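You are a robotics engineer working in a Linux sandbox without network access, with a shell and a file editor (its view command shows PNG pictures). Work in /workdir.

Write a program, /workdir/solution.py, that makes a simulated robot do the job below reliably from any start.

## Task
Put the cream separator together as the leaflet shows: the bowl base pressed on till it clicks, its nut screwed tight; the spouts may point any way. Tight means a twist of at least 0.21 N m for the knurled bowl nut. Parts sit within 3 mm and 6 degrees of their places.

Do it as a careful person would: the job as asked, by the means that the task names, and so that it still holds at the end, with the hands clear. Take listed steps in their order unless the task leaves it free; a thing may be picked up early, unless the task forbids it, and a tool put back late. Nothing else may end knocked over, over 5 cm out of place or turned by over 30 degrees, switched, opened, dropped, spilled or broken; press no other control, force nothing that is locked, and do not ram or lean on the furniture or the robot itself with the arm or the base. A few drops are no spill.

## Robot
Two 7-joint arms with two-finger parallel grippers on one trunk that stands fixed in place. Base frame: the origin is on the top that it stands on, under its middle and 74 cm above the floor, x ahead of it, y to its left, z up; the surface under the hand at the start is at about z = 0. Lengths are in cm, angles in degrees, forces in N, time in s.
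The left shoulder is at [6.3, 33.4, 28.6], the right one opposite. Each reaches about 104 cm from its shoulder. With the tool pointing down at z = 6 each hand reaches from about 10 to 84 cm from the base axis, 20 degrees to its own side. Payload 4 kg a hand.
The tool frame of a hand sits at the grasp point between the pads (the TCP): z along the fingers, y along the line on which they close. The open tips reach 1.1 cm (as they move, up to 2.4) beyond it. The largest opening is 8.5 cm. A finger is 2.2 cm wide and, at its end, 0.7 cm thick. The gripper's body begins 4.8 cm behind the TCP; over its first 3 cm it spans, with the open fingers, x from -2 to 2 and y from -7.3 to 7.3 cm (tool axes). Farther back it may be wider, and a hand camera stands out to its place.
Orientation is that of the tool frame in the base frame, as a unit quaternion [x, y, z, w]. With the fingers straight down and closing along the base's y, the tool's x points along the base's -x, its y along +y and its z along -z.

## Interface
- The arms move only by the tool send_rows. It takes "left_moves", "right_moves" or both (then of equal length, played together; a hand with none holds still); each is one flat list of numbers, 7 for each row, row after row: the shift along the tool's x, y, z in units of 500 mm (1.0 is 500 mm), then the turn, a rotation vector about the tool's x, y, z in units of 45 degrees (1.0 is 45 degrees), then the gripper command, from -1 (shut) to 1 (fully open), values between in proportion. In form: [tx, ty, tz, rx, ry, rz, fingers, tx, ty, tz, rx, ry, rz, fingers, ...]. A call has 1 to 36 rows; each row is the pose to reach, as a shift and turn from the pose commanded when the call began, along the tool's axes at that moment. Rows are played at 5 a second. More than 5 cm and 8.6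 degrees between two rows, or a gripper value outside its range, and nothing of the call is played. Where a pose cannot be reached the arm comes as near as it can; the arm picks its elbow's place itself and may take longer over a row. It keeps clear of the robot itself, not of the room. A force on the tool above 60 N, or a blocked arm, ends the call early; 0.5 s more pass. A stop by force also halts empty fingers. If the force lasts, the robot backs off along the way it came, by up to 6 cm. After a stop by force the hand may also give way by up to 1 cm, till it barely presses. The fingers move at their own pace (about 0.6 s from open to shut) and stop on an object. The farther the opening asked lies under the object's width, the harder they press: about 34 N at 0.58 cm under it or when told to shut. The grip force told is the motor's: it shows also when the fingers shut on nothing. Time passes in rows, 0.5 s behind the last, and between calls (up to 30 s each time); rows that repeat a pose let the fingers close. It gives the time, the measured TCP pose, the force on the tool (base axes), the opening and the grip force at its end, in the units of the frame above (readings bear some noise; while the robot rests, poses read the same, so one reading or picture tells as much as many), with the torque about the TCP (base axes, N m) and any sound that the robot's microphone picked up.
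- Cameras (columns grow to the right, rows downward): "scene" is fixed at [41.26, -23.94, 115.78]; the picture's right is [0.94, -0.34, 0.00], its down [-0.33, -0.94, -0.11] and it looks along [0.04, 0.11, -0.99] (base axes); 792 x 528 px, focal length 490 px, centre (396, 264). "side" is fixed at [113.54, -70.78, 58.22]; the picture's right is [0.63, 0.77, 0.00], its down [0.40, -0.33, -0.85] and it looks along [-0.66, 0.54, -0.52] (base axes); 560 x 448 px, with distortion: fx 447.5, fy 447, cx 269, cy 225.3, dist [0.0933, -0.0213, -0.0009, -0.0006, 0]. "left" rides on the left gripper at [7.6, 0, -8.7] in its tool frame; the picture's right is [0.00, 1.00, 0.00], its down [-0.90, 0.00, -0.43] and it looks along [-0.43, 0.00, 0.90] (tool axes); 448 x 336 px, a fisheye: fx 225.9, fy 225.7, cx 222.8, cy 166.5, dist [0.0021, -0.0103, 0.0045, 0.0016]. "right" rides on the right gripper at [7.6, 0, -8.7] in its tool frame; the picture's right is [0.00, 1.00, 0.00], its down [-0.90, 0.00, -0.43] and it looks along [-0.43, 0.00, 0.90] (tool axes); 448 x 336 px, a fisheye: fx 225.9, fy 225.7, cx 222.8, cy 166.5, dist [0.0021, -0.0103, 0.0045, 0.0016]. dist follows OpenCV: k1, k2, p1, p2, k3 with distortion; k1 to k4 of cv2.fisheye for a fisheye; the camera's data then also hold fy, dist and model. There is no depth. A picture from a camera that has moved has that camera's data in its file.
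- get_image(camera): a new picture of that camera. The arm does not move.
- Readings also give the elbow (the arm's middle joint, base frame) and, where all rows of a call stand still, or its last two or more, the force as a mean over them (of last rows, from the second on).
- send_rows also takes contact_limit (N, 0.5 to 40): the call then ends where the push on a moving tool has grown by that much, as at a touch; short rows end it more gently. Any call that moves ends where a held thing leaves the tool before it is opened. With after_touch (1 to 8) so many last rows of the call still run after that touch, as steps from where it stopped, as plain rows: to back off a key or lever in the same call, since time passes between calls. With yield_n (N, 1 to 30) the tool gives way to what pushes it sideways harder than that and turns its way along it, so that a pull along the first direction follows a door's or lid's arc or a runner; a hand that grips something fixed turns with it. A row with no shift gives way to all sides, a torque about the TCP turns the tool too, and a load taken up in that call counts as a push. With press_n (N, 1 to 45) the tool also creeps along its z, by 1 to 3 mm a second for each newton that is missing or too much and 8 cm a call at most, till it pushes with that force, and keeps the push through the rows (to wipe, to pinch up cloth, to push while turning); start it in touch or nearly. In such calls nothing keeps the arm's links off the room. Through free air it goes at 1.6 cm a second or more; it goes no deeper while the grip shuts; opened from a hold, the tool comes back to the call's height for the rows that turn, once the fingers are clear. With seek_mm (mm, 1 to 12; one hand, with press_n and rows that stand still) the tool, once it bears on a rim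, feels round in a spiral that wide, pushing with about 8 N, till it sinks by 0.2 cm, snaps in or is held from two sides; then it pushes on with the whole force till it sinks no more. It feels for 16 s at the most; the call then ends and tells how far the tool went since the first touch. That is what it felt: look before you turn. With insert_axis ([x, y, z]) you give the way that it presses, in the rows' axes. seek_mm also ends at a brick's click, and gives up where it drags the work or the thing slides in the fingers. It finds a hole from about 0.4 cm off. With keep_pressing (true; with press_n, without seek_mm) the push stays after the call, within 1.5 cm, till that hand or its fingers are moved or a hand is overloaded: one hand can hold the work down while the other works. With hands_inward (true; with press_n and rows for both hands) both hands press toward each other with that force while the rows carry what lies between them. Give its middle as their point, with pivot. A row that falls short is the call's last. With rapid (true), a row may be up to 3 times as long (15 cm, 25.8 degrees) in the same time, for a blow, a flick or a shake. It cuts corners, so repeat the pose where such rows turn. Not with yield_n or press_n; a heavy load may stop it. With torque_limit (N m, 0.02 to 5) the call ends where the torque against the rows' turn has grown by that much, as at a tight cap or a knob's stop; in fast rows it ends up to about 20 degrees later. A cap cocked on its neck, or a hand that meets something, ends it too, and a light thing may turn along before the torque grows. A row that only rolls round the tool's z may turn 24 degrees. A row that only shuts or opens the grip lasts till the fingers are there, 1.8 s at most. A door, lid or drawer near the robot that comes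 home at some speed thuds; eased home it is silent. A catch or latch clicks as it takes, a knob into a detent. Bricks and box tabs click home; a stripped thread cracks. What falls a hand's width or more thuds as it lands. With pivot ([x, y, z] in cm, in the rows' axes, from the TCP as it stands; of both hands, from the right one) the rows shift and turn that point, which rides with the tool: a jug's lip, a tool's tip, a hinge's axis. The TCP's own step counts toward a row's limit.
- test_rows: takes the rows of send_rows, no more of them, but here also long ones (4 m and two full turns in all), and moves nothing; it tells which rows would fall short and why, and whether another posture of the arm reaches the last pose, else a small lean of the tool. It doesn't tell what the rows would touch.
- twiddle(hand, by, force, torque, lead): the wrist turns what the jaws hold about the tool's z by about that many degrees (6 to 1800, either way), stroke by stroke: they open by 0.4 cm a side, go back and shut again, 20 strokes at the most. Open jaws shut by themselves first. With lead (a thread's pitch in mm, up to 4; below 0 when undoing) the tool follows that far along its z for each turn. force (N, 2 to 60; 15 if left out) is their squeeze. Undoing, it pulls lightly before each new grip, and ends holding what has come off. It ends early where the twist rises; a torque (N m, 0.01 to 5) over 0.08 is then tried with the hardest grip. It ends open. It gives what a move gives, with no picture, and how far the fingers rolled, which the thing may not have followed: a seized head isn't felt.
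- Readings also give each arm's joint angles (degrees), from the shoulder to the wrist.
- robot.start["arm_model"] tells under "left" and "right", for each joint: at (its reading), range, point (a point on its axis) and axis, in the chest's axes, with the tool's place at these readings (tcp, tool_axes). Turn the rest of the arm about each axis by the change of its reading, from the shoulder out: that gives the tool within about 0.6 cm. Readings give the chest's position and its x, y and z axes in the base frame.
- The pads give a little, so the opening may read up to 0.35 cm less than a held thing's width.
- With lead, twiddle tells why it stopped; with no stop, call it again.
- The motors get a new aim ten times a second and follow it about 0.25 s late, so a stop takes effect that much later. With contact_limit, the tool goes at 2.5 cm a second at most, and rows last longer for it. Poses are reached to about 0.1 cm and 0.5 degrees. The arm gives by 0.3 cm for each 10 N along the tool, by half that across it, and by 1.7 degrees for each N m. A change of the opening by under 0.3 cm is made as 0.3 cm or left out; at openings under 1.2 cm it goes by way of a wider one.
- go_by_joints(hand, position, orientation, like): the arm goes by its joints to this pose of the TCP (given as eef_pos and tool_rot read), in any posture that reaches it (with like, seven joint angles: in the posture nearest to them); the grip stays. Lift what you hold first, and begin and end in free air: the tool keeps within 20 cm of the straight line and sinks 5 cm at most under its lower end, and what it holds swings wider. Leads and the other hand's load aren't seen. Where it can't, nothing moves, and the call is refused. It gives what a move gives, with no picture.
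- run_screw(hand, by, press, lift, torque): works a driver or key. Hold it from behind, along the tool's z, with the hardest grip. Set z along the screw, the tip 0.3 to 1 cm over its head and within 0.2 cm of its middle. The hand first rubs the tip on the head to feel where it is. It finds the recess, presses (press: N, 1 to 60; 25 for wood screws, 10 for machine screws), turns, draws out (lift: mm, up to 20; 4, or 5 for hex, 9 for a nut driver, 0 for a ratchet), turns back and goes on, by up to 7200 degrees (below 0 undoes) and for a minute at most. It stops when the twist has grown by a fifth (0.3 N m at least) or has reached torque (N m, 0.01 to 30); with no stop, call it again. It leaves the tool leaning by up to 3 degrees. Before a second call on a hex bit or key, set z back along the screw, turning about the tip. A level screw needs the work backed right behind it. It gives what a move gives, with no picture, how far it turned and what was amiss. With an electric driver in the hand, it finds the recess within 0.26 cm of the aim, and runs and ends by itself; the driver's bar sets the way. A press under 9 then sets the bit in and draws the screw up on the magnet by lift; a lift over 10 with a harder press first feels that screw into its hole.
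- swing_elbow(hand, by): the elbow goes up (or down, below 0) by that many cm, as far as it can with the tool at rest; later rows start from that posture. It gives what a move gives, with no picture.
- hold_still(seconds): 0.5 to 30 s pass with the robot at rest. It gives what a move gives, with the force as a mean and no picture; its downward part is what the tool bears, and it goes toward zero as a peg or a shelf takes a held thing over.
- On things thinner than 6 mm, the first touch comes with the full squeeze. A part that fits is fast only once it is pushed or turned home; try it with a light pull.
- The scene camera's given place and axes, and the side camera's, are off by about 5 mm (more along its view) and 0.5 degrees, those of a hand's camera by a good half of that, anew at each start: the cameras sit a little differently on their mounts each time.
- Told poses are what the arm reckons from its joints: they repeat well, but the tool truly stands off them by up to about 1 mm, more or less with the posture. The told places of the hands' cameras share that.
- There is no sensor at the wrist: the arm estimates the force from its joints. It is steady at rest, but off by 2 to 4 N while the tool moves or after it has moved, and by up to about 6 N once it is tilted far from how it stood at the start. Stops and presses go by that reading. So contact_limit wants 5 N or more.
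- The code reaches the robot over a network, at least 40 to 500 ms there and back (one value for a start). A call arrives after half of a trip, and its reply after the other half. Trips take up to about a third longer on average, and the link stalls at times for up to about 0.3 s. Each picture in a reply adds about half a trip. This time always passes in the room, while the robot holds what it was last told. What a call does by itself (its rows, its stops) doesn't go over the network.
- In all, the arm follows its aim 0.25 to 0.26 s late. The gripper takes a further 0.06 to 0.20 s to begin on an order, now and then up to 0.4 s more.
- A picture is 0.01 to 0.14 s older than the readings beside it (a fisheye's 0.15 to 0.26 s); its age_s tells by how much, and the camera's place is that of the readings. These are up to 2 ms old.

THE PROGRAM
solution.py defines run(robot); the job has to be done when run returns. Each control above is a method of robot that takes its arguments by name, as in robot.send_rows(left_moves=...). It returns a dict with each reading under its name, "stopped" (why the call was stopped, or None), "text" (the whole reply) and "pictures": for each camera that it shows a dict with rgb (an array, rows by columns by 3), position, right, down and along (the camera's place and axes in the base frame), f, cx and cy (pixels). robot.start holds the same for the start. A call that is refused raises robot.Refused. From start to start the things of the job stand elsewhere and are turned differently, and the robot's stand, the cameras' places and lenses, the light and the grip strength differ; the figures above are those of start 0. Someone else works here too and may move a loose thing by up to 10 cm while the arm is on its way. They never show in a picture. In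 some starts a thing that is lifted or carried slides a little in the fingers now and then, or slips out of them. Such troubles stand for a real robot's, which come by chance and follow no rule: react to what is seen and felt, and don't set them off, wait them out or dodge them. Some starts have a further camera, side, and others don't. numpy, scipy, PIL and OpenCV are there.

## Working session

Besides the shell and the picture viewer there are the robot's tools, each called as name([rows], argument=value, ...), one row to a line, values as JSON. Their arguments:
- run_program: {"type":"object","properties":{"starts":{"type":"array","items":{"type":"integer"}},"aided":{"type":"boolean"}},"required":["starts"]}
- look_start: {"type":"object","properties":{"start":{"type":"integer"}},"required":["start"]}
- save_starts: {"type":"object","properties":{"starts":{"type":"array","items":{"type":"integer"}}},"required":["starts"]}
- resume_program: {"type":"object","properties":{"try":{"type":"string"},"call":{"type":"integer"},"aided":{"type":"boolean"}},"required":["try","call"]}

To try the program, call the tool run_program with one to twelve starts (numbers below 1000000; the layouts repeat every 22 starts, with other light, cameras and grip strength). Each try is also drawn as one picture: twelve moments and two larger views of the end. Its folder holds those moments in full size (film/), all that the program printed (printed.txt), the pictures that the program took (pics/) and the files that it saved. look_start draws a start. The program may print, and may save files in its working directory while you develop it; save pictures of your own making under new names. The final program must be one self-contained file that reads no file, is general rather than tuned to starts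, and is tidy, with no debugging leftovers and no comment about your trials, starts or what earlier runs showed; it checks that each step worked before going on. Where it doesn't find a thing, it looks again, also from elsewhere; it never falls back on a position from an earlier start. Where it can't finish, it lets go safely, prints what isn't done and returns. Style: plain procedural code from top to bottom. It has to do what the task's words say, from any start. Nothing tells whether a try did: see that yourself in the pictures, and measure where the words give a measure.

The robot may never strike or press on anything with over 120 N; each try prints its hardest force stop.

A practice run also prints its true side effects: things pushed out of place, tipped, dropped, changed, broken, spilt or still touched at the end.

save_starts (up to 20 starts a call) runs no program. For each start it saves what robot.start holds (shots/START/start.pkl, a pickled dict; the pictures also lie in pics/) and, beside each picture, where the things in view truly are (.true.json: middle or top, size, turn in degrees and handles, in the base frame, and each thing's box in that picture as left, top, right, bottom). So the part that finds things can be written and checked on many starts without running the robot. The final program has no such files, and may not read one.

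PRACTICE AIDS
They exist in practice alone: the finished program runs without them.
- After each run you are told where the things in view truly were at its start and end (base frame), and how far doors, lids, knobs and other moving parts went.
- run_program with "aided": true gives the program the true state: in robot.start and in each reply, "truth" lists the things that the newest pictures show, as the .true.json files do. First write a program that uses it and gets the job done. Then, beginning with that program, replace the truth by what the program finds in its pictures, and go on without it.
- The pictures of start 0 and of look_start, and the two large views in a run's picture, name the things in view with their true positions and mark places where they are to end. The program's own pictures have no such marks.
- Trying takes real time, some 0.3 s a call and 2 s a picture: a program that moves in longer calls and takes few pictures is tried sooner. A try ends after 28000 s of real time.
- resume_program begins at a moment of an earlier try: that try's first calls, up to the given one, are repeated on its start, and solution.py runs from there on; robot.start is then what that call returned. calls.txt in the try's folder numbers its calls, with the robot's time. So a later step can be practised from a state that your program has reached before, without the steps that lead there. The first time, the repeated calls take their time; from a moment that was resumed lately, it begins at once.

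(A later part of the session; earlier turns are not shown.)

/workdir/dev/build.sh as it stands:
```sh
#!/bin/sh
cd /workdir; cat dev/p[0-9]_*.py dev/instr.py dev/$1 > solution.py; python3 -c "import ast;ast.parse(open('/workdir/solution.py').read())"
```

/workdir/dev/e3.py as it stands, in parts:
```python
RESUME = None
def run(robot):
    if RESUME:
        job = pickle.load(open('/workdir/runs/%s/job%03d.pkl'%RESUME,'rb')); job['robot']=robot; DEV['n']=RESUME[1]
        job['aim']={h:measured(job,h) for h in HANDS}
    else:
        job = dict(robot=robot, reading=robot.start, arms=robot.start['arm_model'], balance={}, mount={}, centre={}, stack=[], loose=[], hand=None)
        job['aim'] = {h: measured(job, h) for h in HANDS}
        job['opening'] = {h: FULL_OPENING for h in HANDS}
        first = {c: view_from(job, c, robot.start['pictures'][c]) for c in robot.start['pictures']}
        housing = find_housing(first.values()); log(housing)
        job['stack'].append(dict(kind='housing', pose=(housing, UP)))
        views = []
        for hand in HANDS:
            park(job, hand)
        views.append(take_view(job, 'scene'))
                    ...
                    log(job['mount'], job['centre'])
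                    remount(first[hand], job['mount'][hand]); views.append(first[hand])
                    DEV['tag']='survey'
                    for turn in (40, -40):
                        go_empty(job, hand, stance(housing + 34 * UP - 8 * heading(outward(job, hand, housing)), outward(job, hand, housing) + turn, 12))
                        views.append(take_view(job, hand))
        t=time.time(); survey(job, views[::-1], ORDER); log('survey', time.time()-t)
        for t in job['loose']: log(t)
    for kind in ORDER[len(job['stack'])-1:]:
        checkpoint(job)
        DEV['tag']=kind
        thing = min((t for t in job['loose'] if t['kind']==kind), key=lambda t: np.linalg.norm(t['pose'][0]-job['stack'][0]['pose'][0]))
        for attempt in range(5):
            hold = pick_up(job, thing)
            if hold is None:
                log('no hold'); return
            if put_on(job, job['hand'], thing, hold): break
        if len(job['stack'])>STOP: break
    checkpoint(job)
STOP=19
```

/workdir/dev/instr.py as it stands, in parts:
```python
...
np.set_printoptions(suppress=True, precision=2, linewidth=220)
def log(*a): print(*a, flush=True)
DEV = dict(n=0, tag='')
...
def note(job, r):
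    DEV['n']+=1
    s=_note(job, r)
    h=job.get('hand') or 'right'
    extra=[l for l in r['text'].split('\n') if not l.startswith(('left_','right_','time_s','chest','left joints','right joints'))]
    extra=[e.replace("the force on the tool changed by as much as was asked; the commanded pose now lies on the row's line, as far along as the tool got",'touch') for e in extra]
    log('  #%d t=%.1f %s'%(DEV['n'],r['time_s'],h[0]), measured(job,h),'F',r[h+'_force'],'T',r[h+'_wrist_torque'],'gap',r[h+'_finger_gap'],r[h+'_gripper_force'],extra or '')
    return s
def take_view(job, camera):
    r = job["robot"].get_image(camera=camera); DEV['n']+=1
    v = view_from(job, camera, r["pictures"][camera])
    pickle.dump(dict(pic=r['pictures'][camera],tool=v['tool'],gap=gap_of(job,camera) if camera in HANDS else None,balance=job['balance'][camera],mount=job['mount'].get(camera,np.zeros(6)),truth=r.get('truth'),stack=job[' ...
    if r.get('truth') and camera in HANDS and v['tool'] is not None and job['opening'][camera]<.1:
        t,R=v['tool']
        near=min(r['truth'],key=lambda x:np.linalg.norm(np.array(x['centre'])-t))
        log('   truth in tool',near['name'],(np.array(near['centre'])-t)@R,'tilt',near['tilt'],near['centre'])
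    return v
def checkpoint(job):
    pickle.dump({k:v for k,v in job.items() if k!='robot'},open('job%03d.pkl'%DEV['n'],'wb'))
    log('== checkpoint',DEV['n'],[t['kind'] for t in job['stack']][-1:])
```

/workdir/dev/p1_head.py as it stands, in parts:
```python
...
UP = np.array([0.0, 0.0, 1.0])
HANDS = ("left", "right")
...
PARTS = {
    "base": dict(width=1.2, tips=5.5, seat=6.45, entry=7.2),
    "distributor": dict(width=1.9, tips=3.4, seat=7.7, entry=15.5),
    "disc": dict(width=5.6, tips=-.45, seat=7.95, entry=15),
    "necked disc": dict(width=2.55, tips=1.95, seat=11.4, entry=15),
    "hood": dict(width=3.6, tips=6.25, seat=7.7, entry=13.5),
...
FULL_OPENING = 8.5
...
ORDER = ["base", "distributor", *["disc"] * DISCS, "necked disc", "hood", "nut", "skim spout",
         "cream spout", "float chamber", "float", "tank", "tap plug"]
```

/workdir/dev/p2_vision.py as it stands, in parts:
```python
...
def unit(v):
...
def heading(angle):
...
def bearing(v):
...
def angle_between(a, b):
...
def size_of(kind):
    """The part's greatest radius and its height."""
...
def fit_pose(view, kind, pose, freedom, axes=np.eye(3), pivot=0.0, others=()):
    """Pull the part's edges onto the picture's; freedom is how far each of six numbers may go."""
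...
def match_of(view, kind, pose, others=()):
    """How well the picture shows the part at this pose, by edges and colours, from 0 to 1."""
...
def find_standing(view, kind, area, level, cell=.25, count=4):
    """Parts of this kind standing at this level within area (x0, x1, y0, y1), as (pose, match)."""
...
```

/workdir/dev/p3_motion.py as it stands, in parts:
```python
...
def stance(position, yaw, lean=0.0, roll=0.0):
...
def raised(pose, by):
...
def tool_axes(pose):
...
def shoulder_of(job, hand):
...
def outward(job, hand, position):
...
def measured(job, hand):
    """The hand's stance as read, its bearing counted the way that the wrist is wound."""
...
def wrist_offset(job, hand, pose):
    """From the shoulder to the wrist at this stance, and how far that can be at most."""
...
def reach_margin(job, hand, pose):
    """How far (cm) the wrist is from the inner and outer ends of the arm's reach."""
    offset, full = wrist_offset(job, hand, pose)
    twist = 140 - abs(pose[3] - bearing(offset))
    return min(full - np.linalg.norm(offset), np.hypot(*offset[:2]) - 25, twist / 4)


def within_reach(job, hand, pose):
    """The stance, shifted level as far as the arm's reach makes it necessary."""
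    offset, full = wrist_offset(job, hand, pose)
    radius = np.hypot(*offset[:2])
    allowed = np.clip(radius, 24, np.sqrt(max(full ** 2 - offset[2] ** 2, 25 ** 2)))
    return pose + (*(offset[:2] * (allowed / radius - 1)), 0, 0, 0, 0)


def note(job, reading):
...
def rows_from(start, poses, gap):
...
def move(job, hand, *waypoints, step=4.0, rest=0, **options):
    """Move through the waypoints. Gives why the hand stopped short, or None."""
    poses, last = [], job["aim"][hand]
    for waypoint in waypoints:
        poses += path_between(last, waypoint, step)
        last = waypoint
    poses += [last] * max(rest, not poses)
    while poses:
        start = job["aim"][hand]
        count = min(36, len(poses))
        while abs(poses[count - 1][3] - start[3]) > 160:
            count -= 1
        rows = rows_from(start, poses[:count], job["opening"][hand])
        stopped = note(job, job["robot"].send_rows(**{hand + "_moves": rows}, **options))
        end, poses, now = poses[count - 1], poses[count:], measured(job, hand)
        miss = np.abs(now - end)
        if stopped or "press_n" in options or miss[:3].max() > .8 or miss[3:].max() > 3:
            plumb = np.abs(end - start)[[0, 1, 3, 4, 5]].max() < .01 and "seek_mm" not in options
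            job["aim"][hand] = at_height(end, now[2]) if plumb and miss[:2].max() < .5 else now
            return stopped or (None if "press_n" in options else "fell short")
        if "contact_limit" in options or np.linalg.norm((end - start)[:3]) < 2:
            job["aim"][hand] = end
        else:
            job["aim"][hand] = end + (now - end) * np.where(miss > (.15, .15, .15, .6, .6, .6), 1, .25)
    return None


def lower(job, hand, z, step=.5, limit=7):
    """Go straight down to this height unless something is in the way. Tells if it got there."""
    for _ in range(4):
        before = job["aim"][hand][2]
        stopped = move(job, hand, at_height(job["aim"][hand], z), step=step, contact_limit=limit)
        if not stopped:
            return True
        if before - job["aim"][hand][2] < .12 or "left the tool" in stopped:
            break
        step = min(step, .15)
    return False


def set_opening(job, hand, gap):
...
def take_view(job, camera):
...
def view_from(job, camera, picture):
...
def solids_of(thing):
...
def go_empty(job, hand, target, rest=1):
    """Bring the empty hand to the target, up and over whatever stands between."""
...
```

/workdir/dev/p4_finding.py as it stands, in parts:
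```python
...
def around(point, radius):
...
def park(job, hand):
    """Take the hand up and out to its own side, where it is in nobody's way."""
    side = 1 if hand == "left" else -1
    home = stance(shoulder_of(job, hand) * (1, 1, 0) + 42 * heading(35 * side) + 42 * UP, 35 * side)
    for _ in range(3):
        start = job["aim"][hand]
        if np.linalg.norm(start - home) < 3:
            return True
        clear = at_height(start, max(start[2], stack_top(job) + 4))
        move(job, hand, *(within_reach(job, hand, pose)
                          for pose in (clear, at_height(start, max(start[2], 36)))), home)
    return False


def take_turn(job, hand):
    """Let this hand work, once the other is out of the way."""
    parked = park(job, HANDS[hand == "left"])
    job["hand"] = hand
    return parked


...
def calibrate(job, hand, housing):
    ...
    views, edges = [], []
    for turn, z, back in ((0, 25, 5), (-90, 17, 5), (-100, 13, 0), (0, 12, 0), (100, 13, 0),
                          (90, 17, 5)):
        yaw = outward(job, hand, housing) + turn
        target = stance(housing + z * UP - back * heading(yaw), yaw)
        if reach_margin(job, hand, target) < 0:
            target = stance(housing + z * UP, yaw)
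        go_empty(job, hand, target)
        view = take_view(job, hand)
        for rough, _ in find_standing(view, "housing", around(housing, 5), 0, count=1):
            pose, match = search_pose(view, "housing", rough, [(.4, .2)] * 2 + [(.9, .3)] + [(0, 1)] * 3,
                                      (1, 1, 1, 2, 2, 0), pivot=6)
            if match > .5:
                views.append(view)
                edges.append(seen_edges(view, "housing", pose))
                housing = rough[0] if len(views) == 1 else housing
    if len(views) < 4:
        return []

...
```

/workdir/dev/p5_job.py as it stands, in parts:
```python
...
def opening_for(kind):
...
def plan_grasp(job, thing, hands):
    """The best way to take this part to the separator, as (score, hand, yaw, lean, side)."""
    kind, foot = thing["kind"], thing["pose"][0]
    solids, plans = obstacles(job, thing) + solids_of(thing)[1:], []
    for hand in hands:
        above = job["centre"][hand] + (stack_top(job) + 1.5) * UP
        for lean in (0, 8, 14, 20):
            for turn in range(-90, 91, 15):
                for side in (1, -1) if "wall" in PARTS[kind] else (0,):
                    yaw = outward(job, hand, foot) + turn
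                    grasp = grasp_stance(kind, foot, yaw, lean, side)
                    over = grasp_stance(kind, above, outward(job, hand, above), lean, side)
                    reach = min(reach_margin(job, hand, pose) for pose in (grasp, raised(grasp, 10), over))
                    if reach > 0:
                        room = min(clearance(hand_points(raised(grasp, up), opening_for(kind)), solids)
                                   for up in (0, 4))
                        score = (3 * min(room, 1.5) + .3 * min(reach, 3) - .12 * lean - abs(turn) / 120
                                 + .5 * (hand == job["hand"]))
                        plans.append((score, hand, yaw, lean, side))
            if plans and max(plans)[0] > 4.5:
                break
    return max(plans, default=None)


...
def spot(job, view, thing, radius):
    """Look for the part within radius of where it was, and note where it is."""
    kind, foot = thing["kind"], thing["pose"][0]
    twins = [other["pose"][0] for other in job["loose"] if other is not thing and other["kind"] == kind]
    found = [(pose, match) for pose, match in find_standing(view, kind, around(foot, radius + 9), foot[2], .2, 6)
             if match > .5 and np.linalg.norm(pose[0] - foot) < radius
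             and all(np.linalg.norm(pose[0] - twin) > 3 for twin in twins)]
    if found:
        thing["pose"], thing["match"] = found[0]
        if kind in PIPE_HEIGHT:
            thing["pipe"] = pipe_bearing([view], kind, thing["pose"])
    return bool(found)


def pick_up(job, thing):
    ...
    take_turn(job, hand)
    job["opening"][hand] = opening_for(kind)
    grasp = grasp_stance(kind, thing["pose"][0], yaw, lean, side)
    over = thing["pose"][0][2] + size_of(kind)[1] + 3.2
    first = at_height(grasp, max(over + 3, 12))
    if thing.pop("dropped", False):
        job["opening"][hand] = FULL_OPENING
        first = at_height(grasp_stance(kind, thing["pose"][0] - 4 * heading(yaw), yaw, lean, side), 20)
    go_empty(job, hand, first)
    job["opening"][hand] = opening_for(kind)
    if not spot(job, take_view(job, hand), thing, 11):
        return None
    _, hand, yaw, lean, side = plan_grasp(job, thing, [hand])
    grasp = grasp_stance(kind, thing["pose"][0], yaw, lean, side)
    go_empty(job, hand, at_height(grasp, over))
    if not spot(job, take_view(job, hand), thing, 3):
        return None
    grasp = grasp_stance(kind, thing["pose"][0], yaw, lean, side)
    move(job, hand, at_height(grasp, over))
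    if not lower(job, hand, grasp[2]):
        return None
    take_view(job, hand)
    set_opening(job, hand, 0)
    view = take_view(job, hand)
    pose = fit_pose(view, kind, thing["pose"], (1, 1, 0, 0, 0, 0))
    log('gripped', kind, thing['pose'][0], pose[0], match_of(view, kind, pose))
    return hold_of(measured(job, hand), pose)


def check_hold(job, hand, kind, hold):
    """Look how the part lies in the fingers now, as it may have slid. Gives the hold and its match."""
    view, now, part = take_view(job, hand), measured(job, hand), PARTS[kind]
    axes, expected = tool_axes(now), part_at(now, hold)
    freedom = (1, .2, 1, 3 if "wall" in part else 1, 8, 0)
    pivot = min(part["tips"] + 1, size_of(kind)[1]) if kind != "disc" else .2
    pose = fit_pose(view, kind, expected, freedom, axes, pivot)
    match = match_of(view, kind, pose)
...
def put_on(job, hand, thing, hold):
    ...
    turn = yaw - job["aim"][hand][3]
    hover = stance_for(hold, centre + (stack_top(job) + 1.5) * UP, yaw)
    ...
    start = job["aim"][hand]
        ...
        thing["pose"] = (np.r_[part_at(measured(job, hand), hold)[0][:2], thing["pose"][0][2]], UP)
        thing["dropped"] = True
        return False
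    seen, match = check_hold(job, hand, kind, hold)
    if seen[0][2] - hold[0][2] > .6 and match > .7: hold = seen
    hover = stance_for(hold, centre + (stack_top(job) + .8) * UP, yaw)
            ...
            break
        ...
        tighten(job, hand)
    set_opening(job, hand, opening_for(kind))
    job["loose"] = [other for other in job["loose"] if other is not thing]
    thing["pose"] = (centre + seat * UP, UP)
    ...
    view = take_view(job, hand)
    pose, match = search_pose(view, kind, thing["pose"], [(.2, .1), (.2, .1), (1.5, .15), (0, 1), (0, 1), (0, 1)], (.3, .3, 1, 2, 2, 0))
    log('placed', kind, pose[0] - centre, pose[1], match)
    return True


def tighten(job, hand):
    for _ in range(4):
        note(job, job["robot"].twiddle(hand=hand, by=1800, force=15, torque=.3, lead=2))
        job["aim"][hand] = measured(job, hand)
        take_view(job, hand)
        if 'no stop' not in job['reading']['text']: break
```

View /workdir/tmp/m.png

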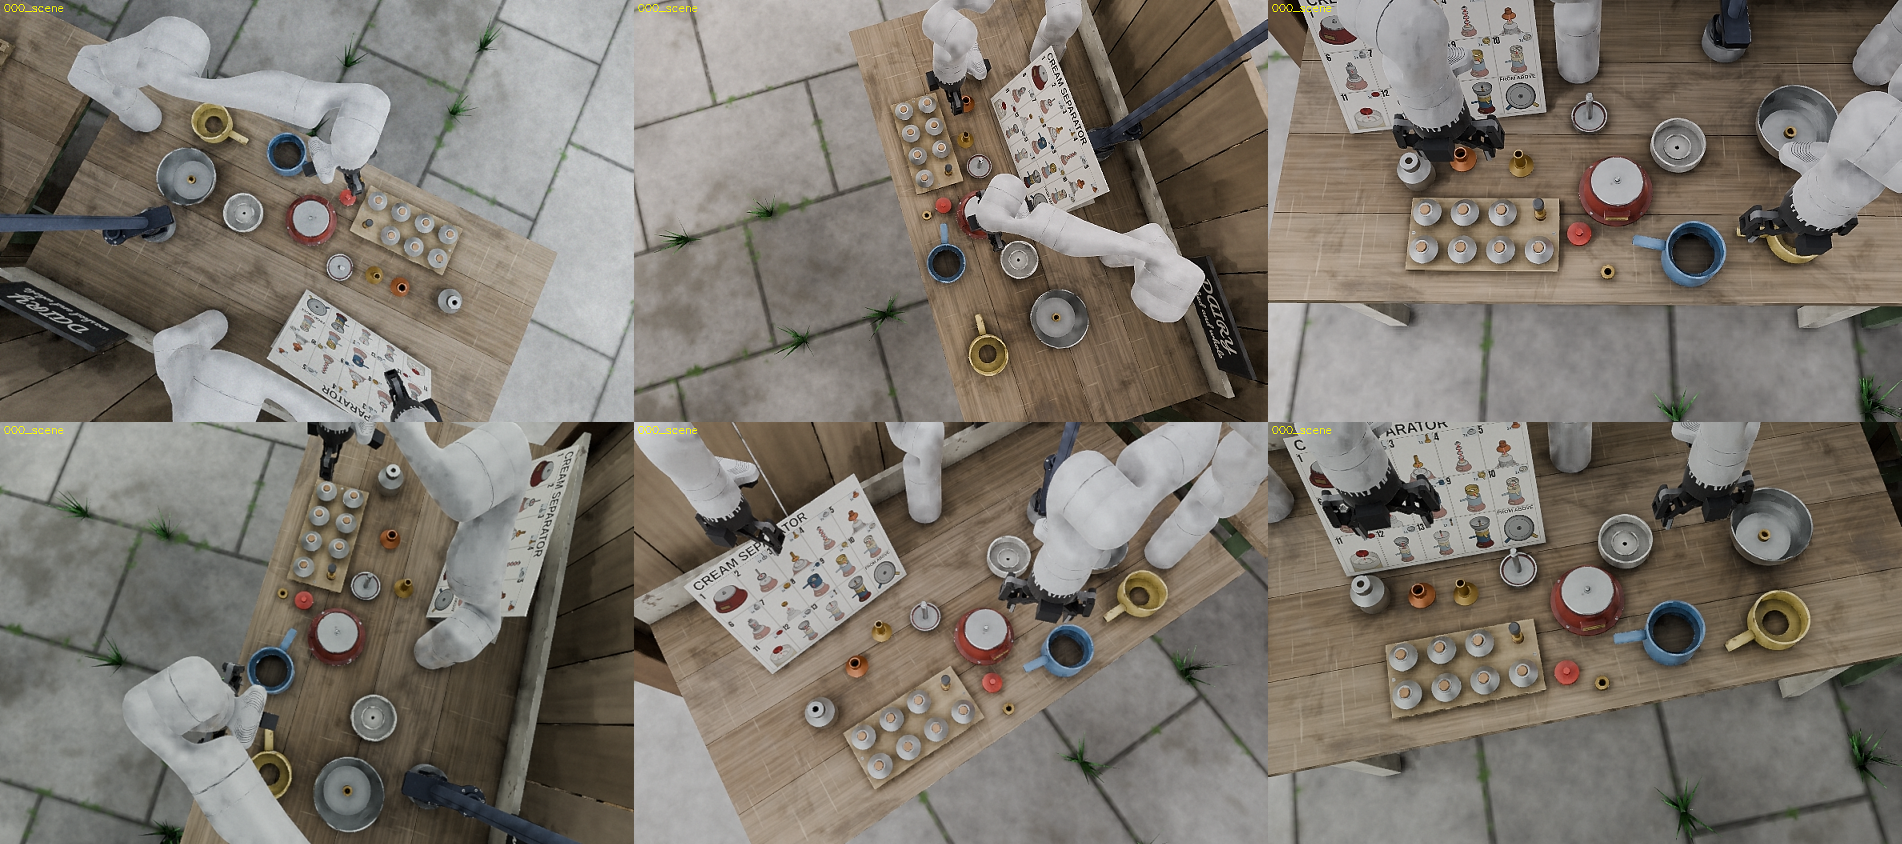

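```bash
cd /workdir; mkdir -p old; cp -r dev old/dev_ctx2; python3 - <<'E'
import re
p='dev/p3_motion.py'; s=open(p).read()
s=s.replace('''    offset, full = wrist_offset(job, hand, pose)
    twist = 140 - abs(pose[3] - bearing(offset))
    return min(full - np.linalg.norm(offset), np.hypot(*offset[:2]) - 25, twist / 4)
''','''    offset, full = wrist_offset(job, hand, pose)
    other = shoulder_of(job, HANDS[hand == "left"])
    apart = min(np.hypot(*(point - other)[:2]) for point in (pose[:3], offset + shoulder_of(job, hand)))
    twist = 140 - abs(pose[3] - bearing(offset))
    span = np.linalg.norm(offset)
    return min(full - span, span - 24, np.hypot(*offset[:2]) - 21, apart - 25, twist / 4)
''')
s=s.replace('np.clip(radius, 24, ','np.clip(radius, 21, ')
s=s.replace('''        if stopped or "press_n" in options or miss[:3].max() > .8 or miss[3:].max() > 3:''','''        if not stopped and "out of reach" in job["reading"]["text"] and miss[:3].max() > .25:
            stopped = "fell short"
        if stopped or "press_n" in options or miss[:3].max() > .8 or miss[3:].max() > 3:''')
s=s.replace('''        if before - job["aim"][hand][2] < .12 or "left the tool" in stopped:''','''        if before - job["aim"][hand][2] < .12 or "left the tool" in stopped or stopped == "fell short":''')
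open(p,'w').write(s)

p='dev/p4_finding.py'; s=open(p).read()
s=s.replace('''42 * heading(35 * side) + 42 * UP, 35 * side)''','''46 * heading(32 * side) + 39 * UP, 32 * side)''')
s=s.replace('''def take_turn(job, hand):
    """Let this hand work, once the other is out of the way."""
    parked = park(job, HANDS[hand == "left"])
    job["hand"] = hand
    return parked
''','''def unwind(job, hand):
    """Put the arm into its plain posture, elbow up, with the hand staying where it is."""
    pose, side = job["aim"][hand], 1 if hand == "right" else -1
    offset, full = wrist_offset(job, hand, pose)
    bend = 2 * np.degrees(np.arccos(min(np.linalg.norm(offset) / (full + 1.5), 1)))
    pitch = angle_between(unit(offset), UP) - bend / 2
    like = [side * bearing(offset), pitch, 0, bend, 0, 180 - pitch - bend, side * (pose[3] - bearing(offset))]
    try:
        note(job, job["robot"].go_by_joints(
            hand=hand, position=pose[:3].tolist(), like=[float(angle) for angle in like],
            orientation=Rotation.from_matrix(tool_axes(pose)).as_quat().tolist()))
    except job["robot"].Refused as e:
        log('refused', e)
        return
    job["aim"][hand] = measured(job, hand)


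def take_turn(job, hand):
    """Let this hand work, once the other is out of the way and its own arm is not wound up."""
    parked = park(job, HANDS[hand == "left"])
    job["hand"] = hand
    if abs(job["reading"][hand + "_joint angles"][2]) > 90:
        park(job, hand)
        unwind(job, hand)
    return parked
''')
open(p,'w').write(s)

p='dev/p5_job.py'; s=open(p).read()
s=s.replace('''        for lean in (0, 8, 14, 20):''','''        for lean in (0, 8, -8, 14, -14, 20, -20, -26):''').replace('.12 * lean','.12 * abs(lean)')
s=s.replace('''    found = [(pose, match) for pose, match in find_standing(view, kind, around(foot, radius + 9), foot[2], .2, 6)
             if match > .5 and np.linalg.norm(pose[0] - foot) < radius
             and all(np.linalg.norm(pose[0] - twin) > 3 for twin in twins)]
    if found:
        thing["pose"], thing["match"] = found[0]
''','''    pose = fit_pose(view, kind, thing["pose"], (1, 1, 0, 0, 0, 0))
    found = [(pose, match_of(view, kind, pose))]
    if found[0][1] < .75:
        found += find_standing(view, kind, around(foot, radius + 9), foot[2], .2, 6)
    log('spot', kind, foot, [(p[0], round(m, 2)) for p, m in found[:3]])
    found = [(pose, match) for pose, match in found
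             if match > .5 and np.linalg.norm(pose[0] - foot) < radius
             and np.hypot(*(pose[0] - job["stack"][0]["pose"][0])[:2]) > 7 + size_of(kind)[0] / 2
             and all(np.linalg.norm(pose[0] - twin) > 3 for twin in twins)]
    if found:
        thing["pose"], thing["match"] = max(found, key=lambda result: result[1])
''')
s=s.replace('''    take_turn(job, hand)
    job["opening"][hand] = opening_for(kind)
    grasp =''','''    log('plan', kind, hand, yaw, lean, side)
    take_turn(job, hand)
    job["opening"][hand] = opening_for(kind)
    grasp =''')
s=s.replace('''    go_empty(job, hand, first)
    job["opening"][hand] = opening_for(kind)
    if not spot(job, take_view(job, hand), thing, 11):
        return None
''','''    if job.pop('try_test', True):
        job['try_test'] = len(job['stack']) < 3
        for poses in ([first, grasp], [first, first + (60, 0, 0, 0, 0, 0)], [first, first + (0, 0, 0, 100, 0, 0), first + (0, 0, 0, 200, 0, 0)]):
            try:
                log('TEST', job['robot'].test_rows(**{hand + '_moves': rows_from(job['aim'][hand], poses, 3)}))
            except Exception as e: log('TEST refused', e)
    else: job['try_test'] = False
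    go_empty(job, hand, first)
    job["opening"][hand] = opening_for(kind)
    if not spot(job, take_view(job, hand), thing, 11):
        return None
''')
s=s.replace('''    take_view(job, hand)
    set_opening(job, hand, 0)
''','''    set_opening(job, hand, 0)
''')
s=s.replace('''        thing["dropped"] = True
        return False
''','''        thing["dropped"] = True
        drop_study(job, hand, thing)
        return False
''')
s=s.replace('''    set_opening(job, hand, opening_for(kind))
    job["loose"]''','''    set_opening(job, hand, 1.3 if "wall" in PARTS[kind] else opening_for(kind))
    job["loose"]''')
s=s.replace('''(.3, .3, 1, 2, 2, 0))
''','''(.3, .3, 1, 2, 2, 0), others=[solid for other in job["stack"][:-1] for solid in solids_of(other)])
''')
s=s[:s.index('def tighten')]+'''def tighten(job, hand):
    for _ in range(5):
        note(job, job["robot"].twiddle(hand=hand, by=1800, force=15, torque=.3, lead=2))
        log({k: v for k, v in job['reading'].items() if not k.startswith(('left', 'right', 'chest', 'text'))})
        job["aim"][hand] = measured(job, hand)
        take_view(job, hand)
        extra = [l for l in job['reading']['text'].split('\\n') if not l.startswith(('left_','right_','time_s','chest','fingers rolled','strokes'))]
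        if job['reading']['stopped'] or extra: break
'''
open(p,'w').write(s)

p='dev/instr.py'; s=open(p).read()
s=s.replace("""r[h+'_gripper_force'],extra or '')""","""r[h+'_gripper_force'],'J',np.round(r[h+'_joint angles']).astype(int),extra or '')""")
s+='''
def truth_now(job, r=None):
    r = r or job['robot'].get_image(camera='scene')
    return r.get('truth') or []
def drop_study(job, hand, thing):
    """dev: pictures of a dropped part from several sides"""
    foot = thing['pose'][0] * (1, 1, 0)
    job['opening'][hand] = FULL_OPENING
    DEV['tag'] = 'drop' + thing['kind']
    for turn in (0, 70, -70):
        yaw = outward(job, hand, foot) + turn
        go_empty(job, hand, stance(foot + 17 * UP - 5 * heading(yaw), yaw))
        v = take_view(job, hand)
        found = [r for level in (0, .8, 2.62, 1.4) for r in find_standing(v, thing['kind'], around(foot, 20), level, .2, 4)]
        twins = [o['pose'][0] for o in job['loose'] if o is not thing and o['kind'] == thing['kind']]
        found = sorted([r for r in found if all(np.hypot(*(r[0][0] - t)[:2]) > 3 for t in twins) and np.hypot(*(r[0][0] - job['stack'][0]['pose'][0])[:2]) > 8], key=lambda r: -r[1])
        log('drop view', [(p[0], round(m, 2)) for p, m in found[:3]])
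        if found and found[0][1] > thing.get('best', 0):
            thing['best'] = found[0][1]; thing['pose'] = found[0][0]
    for t in DEV.get('truth') or []:
        if np.hypot(*(np.array(t['centre']) - foot)[:2]) < 20: log('   near', t['name'], t['centre'], t['tilt'], t['yaw'], t['foot_top_z'])
    thing.pop('best', 0)
    DEV['tag'] = thing['kind']
'''
s=s.replace("    v = view_from(job, camera, r[\"pictures\"][camera])\n","    v = view_from(job, camera, r[\"pictures\"][camera]); DEV['truth']=r.get('truth')\n")
open(p,'w').write(s)

p='dev/e3.py'; s=open(p).read()
s=s.replace("for kind in ORDER[len(job['stack'])-1:]:","for kind in ['base','hood','nut','skim spout','cream spout','float chamber','float','tank','tap plug']:")
s=s.replace("""                log('no hold'); return
            if put_on(job, job['hand'], thing, hold): break
""","""                log('no hold')
                if attempt >= 2: return
                h = job['hand']; move(job, h, raised(job['aim'][h], 8))
                drop_study(job, h, thing)
                continue
            if put_on(job, job['hand'], thing, hold): break
""")
s=s.replace("    checkpoint(job)\nSTOP","    park(job, job['hand'])\n    take_view(job, 'scene')\n    checkpoint(job)\nSTOP")
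s=s.replace("def run(robot):","def run(robot):\n    try: main(robot)\n    except Exception:\n        import traceback; log(traceback.format_exc())\n    print('\\n' * 3 + 'done')\ndef main(robot):")
open(p,'w').write(s)
E
sed -i 's/^def log(\*a): print(\*a, flush=True)/LOG = open("log.txt", "a")\ndef log(*a): print(*a, file=LOG, flush=True)/' dev/instr.py; grep -n "def log" -B2 dev/instr.py; sh dev/build.sh e3.py; ls runs/012_start4/*.pkl | wc -l; du -sh runs; df -h /workdir | tail -1; free -m
```

```text
4-np.set_printoptions(suppress=True, precision=2, linewidth=220)
5-LOG = open("log.txt", "a")
6:def log(*a): print(*a, file=LOG, flush=True)
141
397M	runs
/dev/vda        252G  2.0G   80G   3% /
               total        used        free      shared  buff/cache   available
Mem:            3984         292        3768          13          96        3692
Swap:              0           0           0
```

run_program(starts=[1,2,5,11,12,15], aided=true)

```text
start 1: the program ran to its end; ended at 583 s after 247 calls; force stops 0; side effects: none; picture: runs/013_start1/film.png
truly, at the start (base frame, cm): bowl distributor middle [38.4, -14.0, 3.0], turned 84.0 degrees; bowl disc middle [54.3, -27.8, 3.5], turned 90.0 degrees; bowl disc middle [54.3, -20.3, 3.5], turned 90.0 degrees; bowl disc middle [54.3, -12.8, 3.5], turned 90.0 degrees; bowl disc middle [54.3, -5.3, 3.5], turned 90.0 degrees; bowl disc middle [46.7, -27.8, 3.5], turned 90.0 degrees; bowl disc middle [46.7, -20.3, 3.5], turned 90.0 degrees; bowl disc middle [46.7, -12.8, 3.5], turned 90.0 degrees; necked disc middle [34.8, -25.3, 1.7], turned 69.0 degrees; bowl hood middle [28.7, -35.3, 3.9], turned 114.0 degrees; skim milk spout middle [54.9, 18.4, 3.7], turned -103.0 degrees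; cream spout middle [51.5, 47.0, 2.4], turned -94.0 degrees; float chamber middle [34.4, 26.7, 1.7], turned 60.0 degrees; milk float middle [51.2, 4.0, 1.2], turned 90.0 degrees; milk tank middle [29.2, 46.1, 3.6], turned 95.0 degrees; tap plug middle [46.7, -5.3, 5.1], turned 90.0 degrees
truly, at the end (base frame, cm): bowl distributor middle [38.4, -14.0, 3.0], turned 84.0 degrees; bowl disc middle [54.3, -27.8, 3.5], turned 90.0 degrees; bowl disc middle [54.3, -20.3, 3.5], turned 90.0 degrees; bowl disc middle [54.3, -12.8, 3.5], turned 90.0 degrees; bowl disc middle [54.3, -5.3, 3.5], turned 90.0 degrees; bowl disc middle [46.7, -27.8, 3.5], turned 90.0 degrees; bowl disc middle [46.7, -20.3, 3.5], turned 90.0 degrees; bowl disc middle [46.7, -12.8, 3.5], turned 90.0 degrees; necked disc middle [34.8, -25.3, 1.7], turned 69.0 degrees; bowl hood middle [41.0, 9.9, 11.6], turned 169.0 degrees; skim milk spout middle [38.9, 7.7, 9.3], turned -133.0 degrees; cream spout middle [38.4, 8.2, 14.8], turned -146.0 degrees; float chamber middle [40.9, 10.0, 18.3], turned -3.0 degrees; milk float middle [41.0, 10.0, 18.7], turned 89.0 degrees; milk tank middle [41.0, 10.1, 23.0], turned 33.0 degrees; tap plug middle [40.9, 10.1, 24.1], turned 100.0 degrees



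done

start 2: the program ran to its end; ended at 569 s after 252 calls; force stops 0; side effects: none; picture: runs/013_start2/film.png
truly, at the start (base frame, cm): bowl distributor middle [30.4, -44.7, 3.0], turned 89.0 degrees; bowl disc middle [49.3, -62.7, 3.5], turned 90.0 degrees; bowl disc middle [49.3, -55.2, 3.5], turned 90.0 degrees; bowl disc middle [49.3, -47.7, 3.5], turned 90.0 degrees; bowl disc middle [49.3, -40.2, 3.5], turned 90.0 degrees; bowl disc middle [41.7, -62.7, 3.5], turned 90.0 degrees; bowl disc middle [41.7, -55.2, 3.5], turned 90.0 degrees; bowl disc middle [41.7, -47.7, 3.5], turned 90.0 degrees; necked disc middle [29.0, -57.0, 1.7], turned 95.0 degrees; bowl hood middle [32.7, -65.9, 3.9], turned 93.0 degrees; skim milk spout middle [49.6, -13.6, 3.7], turned -103.0 degrees; cream spout middle [45.4, 7.6, 2.4], turned -94.0 degrees; float chamber middle [26.3, -12.0, 1.7], turned 106.0 degrees; milk float middle [45.4, -32.4, 1.2], turned 90.0 degrees; milk tank middle [23.0, 12.0, 3.6], turned 83.0 degrees; tap plug middle [41.7, -40.2, 5.1], turned 90.0 degrees
truly, at the end (base frame, cm): bowl distributor middle [30.4, -44.7, 3.0], turned 89.0 degrees; bowl disc middle [49.3, -62.7, 3.5], turned 90.0 degrees; bowl disc middle [49.3, -55.2, 3.5], turned 90.0 degrees; bowl disc middle [49.3, -47.7, 3.5], turned 90.0 degrees; bowl disc middle [49.3, -40.2, 3.5], turned 90.0 degrees; bowl disc middle [41.7, -62.7, 3.5], turned 90.0 degrees; bowl disc middle [41.7, -55.2, 3.5], turned 90.0 degrees; bowl disc middle [41.7, -47.7, 3.5], turned 90.0 degrees; necked disc middle [29.0, -57.0, 1.7], turned 95.0 degrees; bowl hood middle [36.0, -25.0, 11.6], turned 159.0 degrees; skim milk spout middle [33.1, -26.0, 9.3],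 turned -160.0 degrees; cream spout middle [33.2, -26.3, 14.8], turned -155.0 degrees; float chamber middle [36.1, -25.0, 18.3], turned 75.0 degrees; milk float middle [36.0, -25.1, 18.7], turned 164.0 degrees; milk tank middle [36.0, -25.0, 23.0], turned 30.0 degrees; tap plug middle [36.0, -25.0, 24.1], turned 117.0 degrees



done

start 5: the program ran to its end; ended at 500 s after 231 calls; force stops 0; side effects: none; picture: runs/013_start5/film.png
truly, at the start (base frame, cm): bowl distributor middle [30.8, -55.3, 3.0], turned 100.0 degrees; bowl disc middle [54.3, -67.8, 3.5], turned 90.0 degrees; bowl disc middle [54.3, -60.3, 3.5], turned 90.0 degrees; bowl disc middle [54.3, -52.8, 3.5], turned 90.0 degrees; bowl disc middle [54.3, -45.3, 3.5], turned 90.0 degrees; bowl disc middle [46.7, -67.8, 3.5], turned 90.0 degrees; bowl disc middle [46.7, -60.3, 3.5], turned 90.0 degrees; bowl disc middle [46.7, -52.8, 3.5], turned 90.0 degrees; necked disc middle [32.6, -63.2, 1.7], turned 91.0 degrees; bowl hood middle [35.4, -74.5, 3.9], turned 62.0 degrees; skim milk spout middle [53.2, -17.3, 3.7], turned -98.0 degrees; cream spout middle [55.3, 3.8, 2.4], turned -84.0 degrees; float chamber middle [23.1, -23.9, 1.7], turned 70.0 degrees; milk float middle [52.1, -35.2, 1.2], turned 93.0 degrees; milk tank middle [31.1, 4.3, 3.6], turned 99.0 degrees; tap plug middle [46.7, -45.3, 5.1], turned 90.0 degrees
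truly, at the end (base frame, cm): bowl distributor middle [30.8, -55.3, 3.0], turned 100.0 degrees; bowl disc middle [54.3, -67.8, 3.5], turned 90.0 degrees; bowl disc middle [54.3, -60.3, 3.5], turned 90.0 degrees; bowl disc middle [54.3, -52.8, 3.5], turned 90.0 degrees; bowl disc middle [54.3, -45.3, 3.5], turned 90.0 degrees; bowl disc middle [46.7, -67.8, 3.5], turned 90.0 degrees; bowl disc middle [46.7, -60.3, 3.5], turned 90.0 degrees; bowl disc middle [46.7, -52.8, 3.5], turned 90.0 degrees; necked disc middle [32.6, -63.2, 1.7], turned 91.0 degrees; bowl hood middle [41.0, -30.1, 11.6], turned 129.0 degrees; skim milk spout middle [40.2, -33.0, 9.3], turned -104.0 degrees; cream spout middle [39.7, -32.7, 14.8], turned -118.0 degrees; float chamber middle [41.1, -30.0, 18.3], turned -27.0 degrees; milk float middle [41.0, -30.0, 18.7], turned 101.0 degrees; milk tank middle [41.0, -30.1, 23.0], turned 48.0 degrees; tap plug middle [41.0, -30.0, 24.1], turned 112.0 degrees



done

start 11: the program ran to its end; ended at 579 s after 233 calls; force stops 0; side effects: none; picture: runs/013_start11/film.png
truly, at the start (base frame, cm): bowl distributor middle [17.1, -47.6, 3.0], turned 113.0 degrees; bowl disc middle [44.3, -67.8, 3.5], turned 90.0 degrees; bowl disc middle [44.3, -60.3, 3.5], turned 90.0 degrees; bowl disc middle [44.3, -52.8, 3.5], turned 90.0 degrees; bowl disc middle [44.3, -45.3, 3.5], turned 90.0 degrees; bowl disc middle [36.7, -67.8, 3.5], turned 90.0 degrees; bowl disc middle [36.7, -60.3, 3.5], turned 90.0 degrees; bowl disc middle [36.7, -52.8, 3.5], turned 90.0 degrees; necked disc middle [24.0, -60.2, 1.7], turned 118.0 degrees; bowl hood middle [28.3, -75.8, 3.9], turned 95.0 degrees; skim milk spout middle [43.6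, -19.5, 3.7], turned -102.0 degrees; cream spout middle [38.7, 4.9, 2.4], turned -73.0 degrees; float chamber middle [16.6, -12.3, 1.7], turned 114.0 degrees; milk float middle [41.8, -37.0, 1.2], turned 95.0 degrees; milk tank middle [18.3, 6.4, 3.6], turned 91.0 degrees; tap plug middle [36.7, -45.3, 5.1], turned 90.0 degrees
truly, at the end (base frame, cm): bowl distributor middle [17.1, -47.6, 3.0], turned 113.0 degrees; bowl disc middle [44.3, -67.8, 3.5], turned 90.0 degrees; bowl disc middle [44.3, -60.3, 3.5], turned 90.0 degrees; bowl disc middle [44.3, -52.8, 3.5], turned 90.0 degrees; bowl disc middle [44.3, -45.3, 3.5], turned 90.0 degrees; bowl disc middle [36.7, -67.8, 3.5], turned 90.0 degrees; bowl disc middle [36.7, -60.3, 3.5], turned 90.0 degrees; bowl disc middle [36.7, -52.8, 3.5], turned 90.0 degrees; necked disc middle [24.0, -60.2, 1.7], turned 118.0 degrees; bowl hood middle [30.9, -30.0, 11.6], turned 165.0 degrees; skim milk spout middle [28.0, -30.7, 9.3], turned -168.0 degrees; cream spout middle [28.2, -31.2, 14.8], turned -158.0 degrees; float chamber middle [31.0, -30.0, 18.3], turned 28.0 degrees; milk float middle [31.1, -29.9, 18.7], turned 109.0 degrees; milk tank middle [31.1, -30.0, 23.0], turned 30.0 degrees; tap plug middle [31.0, -30.0, 24.1], turned 116.0 degrees



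done

start 12: the program ran to its end; ended at 588 s after 250 calls; force stops 0; side effects: none; picture: runs/013_start12/film.png
truly, at the start (base frame, cm): bowl distributor middle [43.9, -35.5, 3.0], turned 126.0 degrees; bowl disc middle [75.7, -27.2, 3.5], turned 135.0 degrees; bowl disc middle [70.4, -21.9, 3.5], turned 135.0 degrees; bowl disc middle [65.1, -16.6, 3.5], turned 135.0 degrees; bowl disc middle [59.8, -11.3, 3.5], turned 135.0 degrees; bowl disc middle [70.3, -32.5, 3.5], turned 135.0 degrees; bowl disc middle [65.0, -27.2, 3.5], turned 135.0 degrees; bowl disc middle [59.7, -21.9, 3.5], turned 135.0 degrees; necked disc middle [53.9, -39.2, 1.7], turned 126.0 degrees; bowl hood middle [67.0, -43.7, 3.9], turned 121.0 degrees; skim milk spout middle [42.1, 7.9, 3.7], turned -53.0 degrees; cream spout middle [22.7, 25.5, 2.4], turned -44.0 degrees; float chamber middle [17.0, -7.7, 1.7], turned 122.0 degrees; milk float middle [51.1, -5.8, 1.2], turned 117.0 degrees; milk tank middle [10.2, 13.5, 3.6], turned 139.0 degrees; tap plug middle [54.4, -16.6, 5.1], turned 135.0 degrees
truly, at the end (base frame, cm): bowl distributor middle [43.9, -35.5, 3.0], turned 126.0 degrees; bowl disc middle [75.7, -27.2, 3.5], turned 135.0 degrees; bowl disc middle [70.4, -21.9, 3.5], turned 135.0 degrees; bowl disc middle [65.1, -16.6, 3.5], turned 135.0 degrees; bowl disc middle [59.8, -11.3, 3.5], turned 135.0 degrees; bowl disc middle [70.3, -32.5, 3.5], turned 135.0 degrees; bowl disc middle [65.0, -27.2, 3.5], turned 135.0 degrees; bowl disc middle [59.7, -21.9, 3.5], turned 135.0 degrees; necked disc middle [53.9, -39.2, 1.7], turned 126.0 degrees; bowl hood middle [39.7, -9.9, 11.6], turned 166.0 degrees; skim milk spout middle [39.1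, -12.9, 9.3], turned -101.0 degrees; cream spout middle [40.4, -12.9, 14.8], turned -76.0 degrees; float chamber middle [39.7, -9.9, 18.3], turned 159.0 degrees; milk float middle [39.7, -9.9, 18.7], turned 76.0 degrees; milk tank middle [39.7, -9.9, 23.0], turned 165.0 degrees; tap plug middle [39.7, -9.9, 24.1], turned 151.0 degrees



done

start 15: the program ran to its end; ended at 587 s after 217 calls; force stops 0; side effects: none; picture: runs/013_start15/film.png
truly, at the start (base frame, cm): bowl distributor middle [34.8, 5.6, 3.0], turned 107.0 degrees; bowl disc middle [54.3, -7.7, 3.5], turned 90.0 degrees; bowl disc middle [54.3, -0.2, 3.5], turned 90.0 degrees; bowl disc middle [54.3, 7.3, 3.5], turned 90.0 degrees; bowl disc middle [54.3, 14.8, 3.5], turned 90.0 degrees; bowl disc middle [46.7, -7.7, 3.5], turned 90.0 degrees; bowl disc middle [46.7, -0.2, 3.5], turned 90.0 degrees; bowl disc middle [46.7, 7.3, 3.5], turned 90.0 degrees; necked disc middle [33.4, -3.4, 1.7], turned 75.0 degrees; bowl hood middle [32.1, -13.2, 3.9], turned 86.0 degrees; skim milk spout middle [52.0, 41.8, 3.7], turned -93.0 degrees; cream spout middle [54.1, 63.4, 2.4], turned -74.0 degrees; float chamber middle [30.1, 40.2, 1.7], turned 59.0 degrees; milk float middle [55.3, 23.1, 1.2], turned 92.0 degrees; milk tank middle [34.1, 69.4, 3.6], turned 102.0 degrees; tap plug middle [46.7, 14.8, 5.1], turned 90.0 degrees
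truly, at the end (base frame, cm): bowl distributor middle [34.8, 5.6, 3.0], turned 107.0 degrees; bowl disc middle [54.3, -7.7, 3.5], turned 90.0 degrees; bowl disc middle [54.3, -0.2, 3.5], turned 90.0 degrees; bowl disc middle [54.3, 7.3, 3.5], turned 90.0 degrees; bowl disc middle [54.3, 14.8, 3.5], turned 90.0 degrees; bowl disc middle [46.7, -7.7, 3.5], turned 90.0 degrees; bowl disc middle [46.7, -0.2, 3.5], turned 90.0 degrees; bowl disc middle [46.7, 7.3, 3.5], turned 90.0 degrees; necked disc middle [33.4, -3.4, 1.7], turned 75.0 degrees; bowl hood middle [41.1, 30.0, 11.6], turned 141.0 degrees; skim milk spout middle [39.0, 27.7, 9.3], turned -132.0 degrees; cream spout middle [38.1, 30.7, 14.8], turned 168.0 degrees; float chamber middle [41.1, 30.0, 18.3], turned 54.0 degrees; milk float middle [41.0, 29.9, 18.7], turned 98.0 degrees; milk tank middle [41.0, 30.0, 23.0], turned 44.0 degrees; tap plug middle [41.0, 30.0, 24.1], turned 109.0 degrees



done
```

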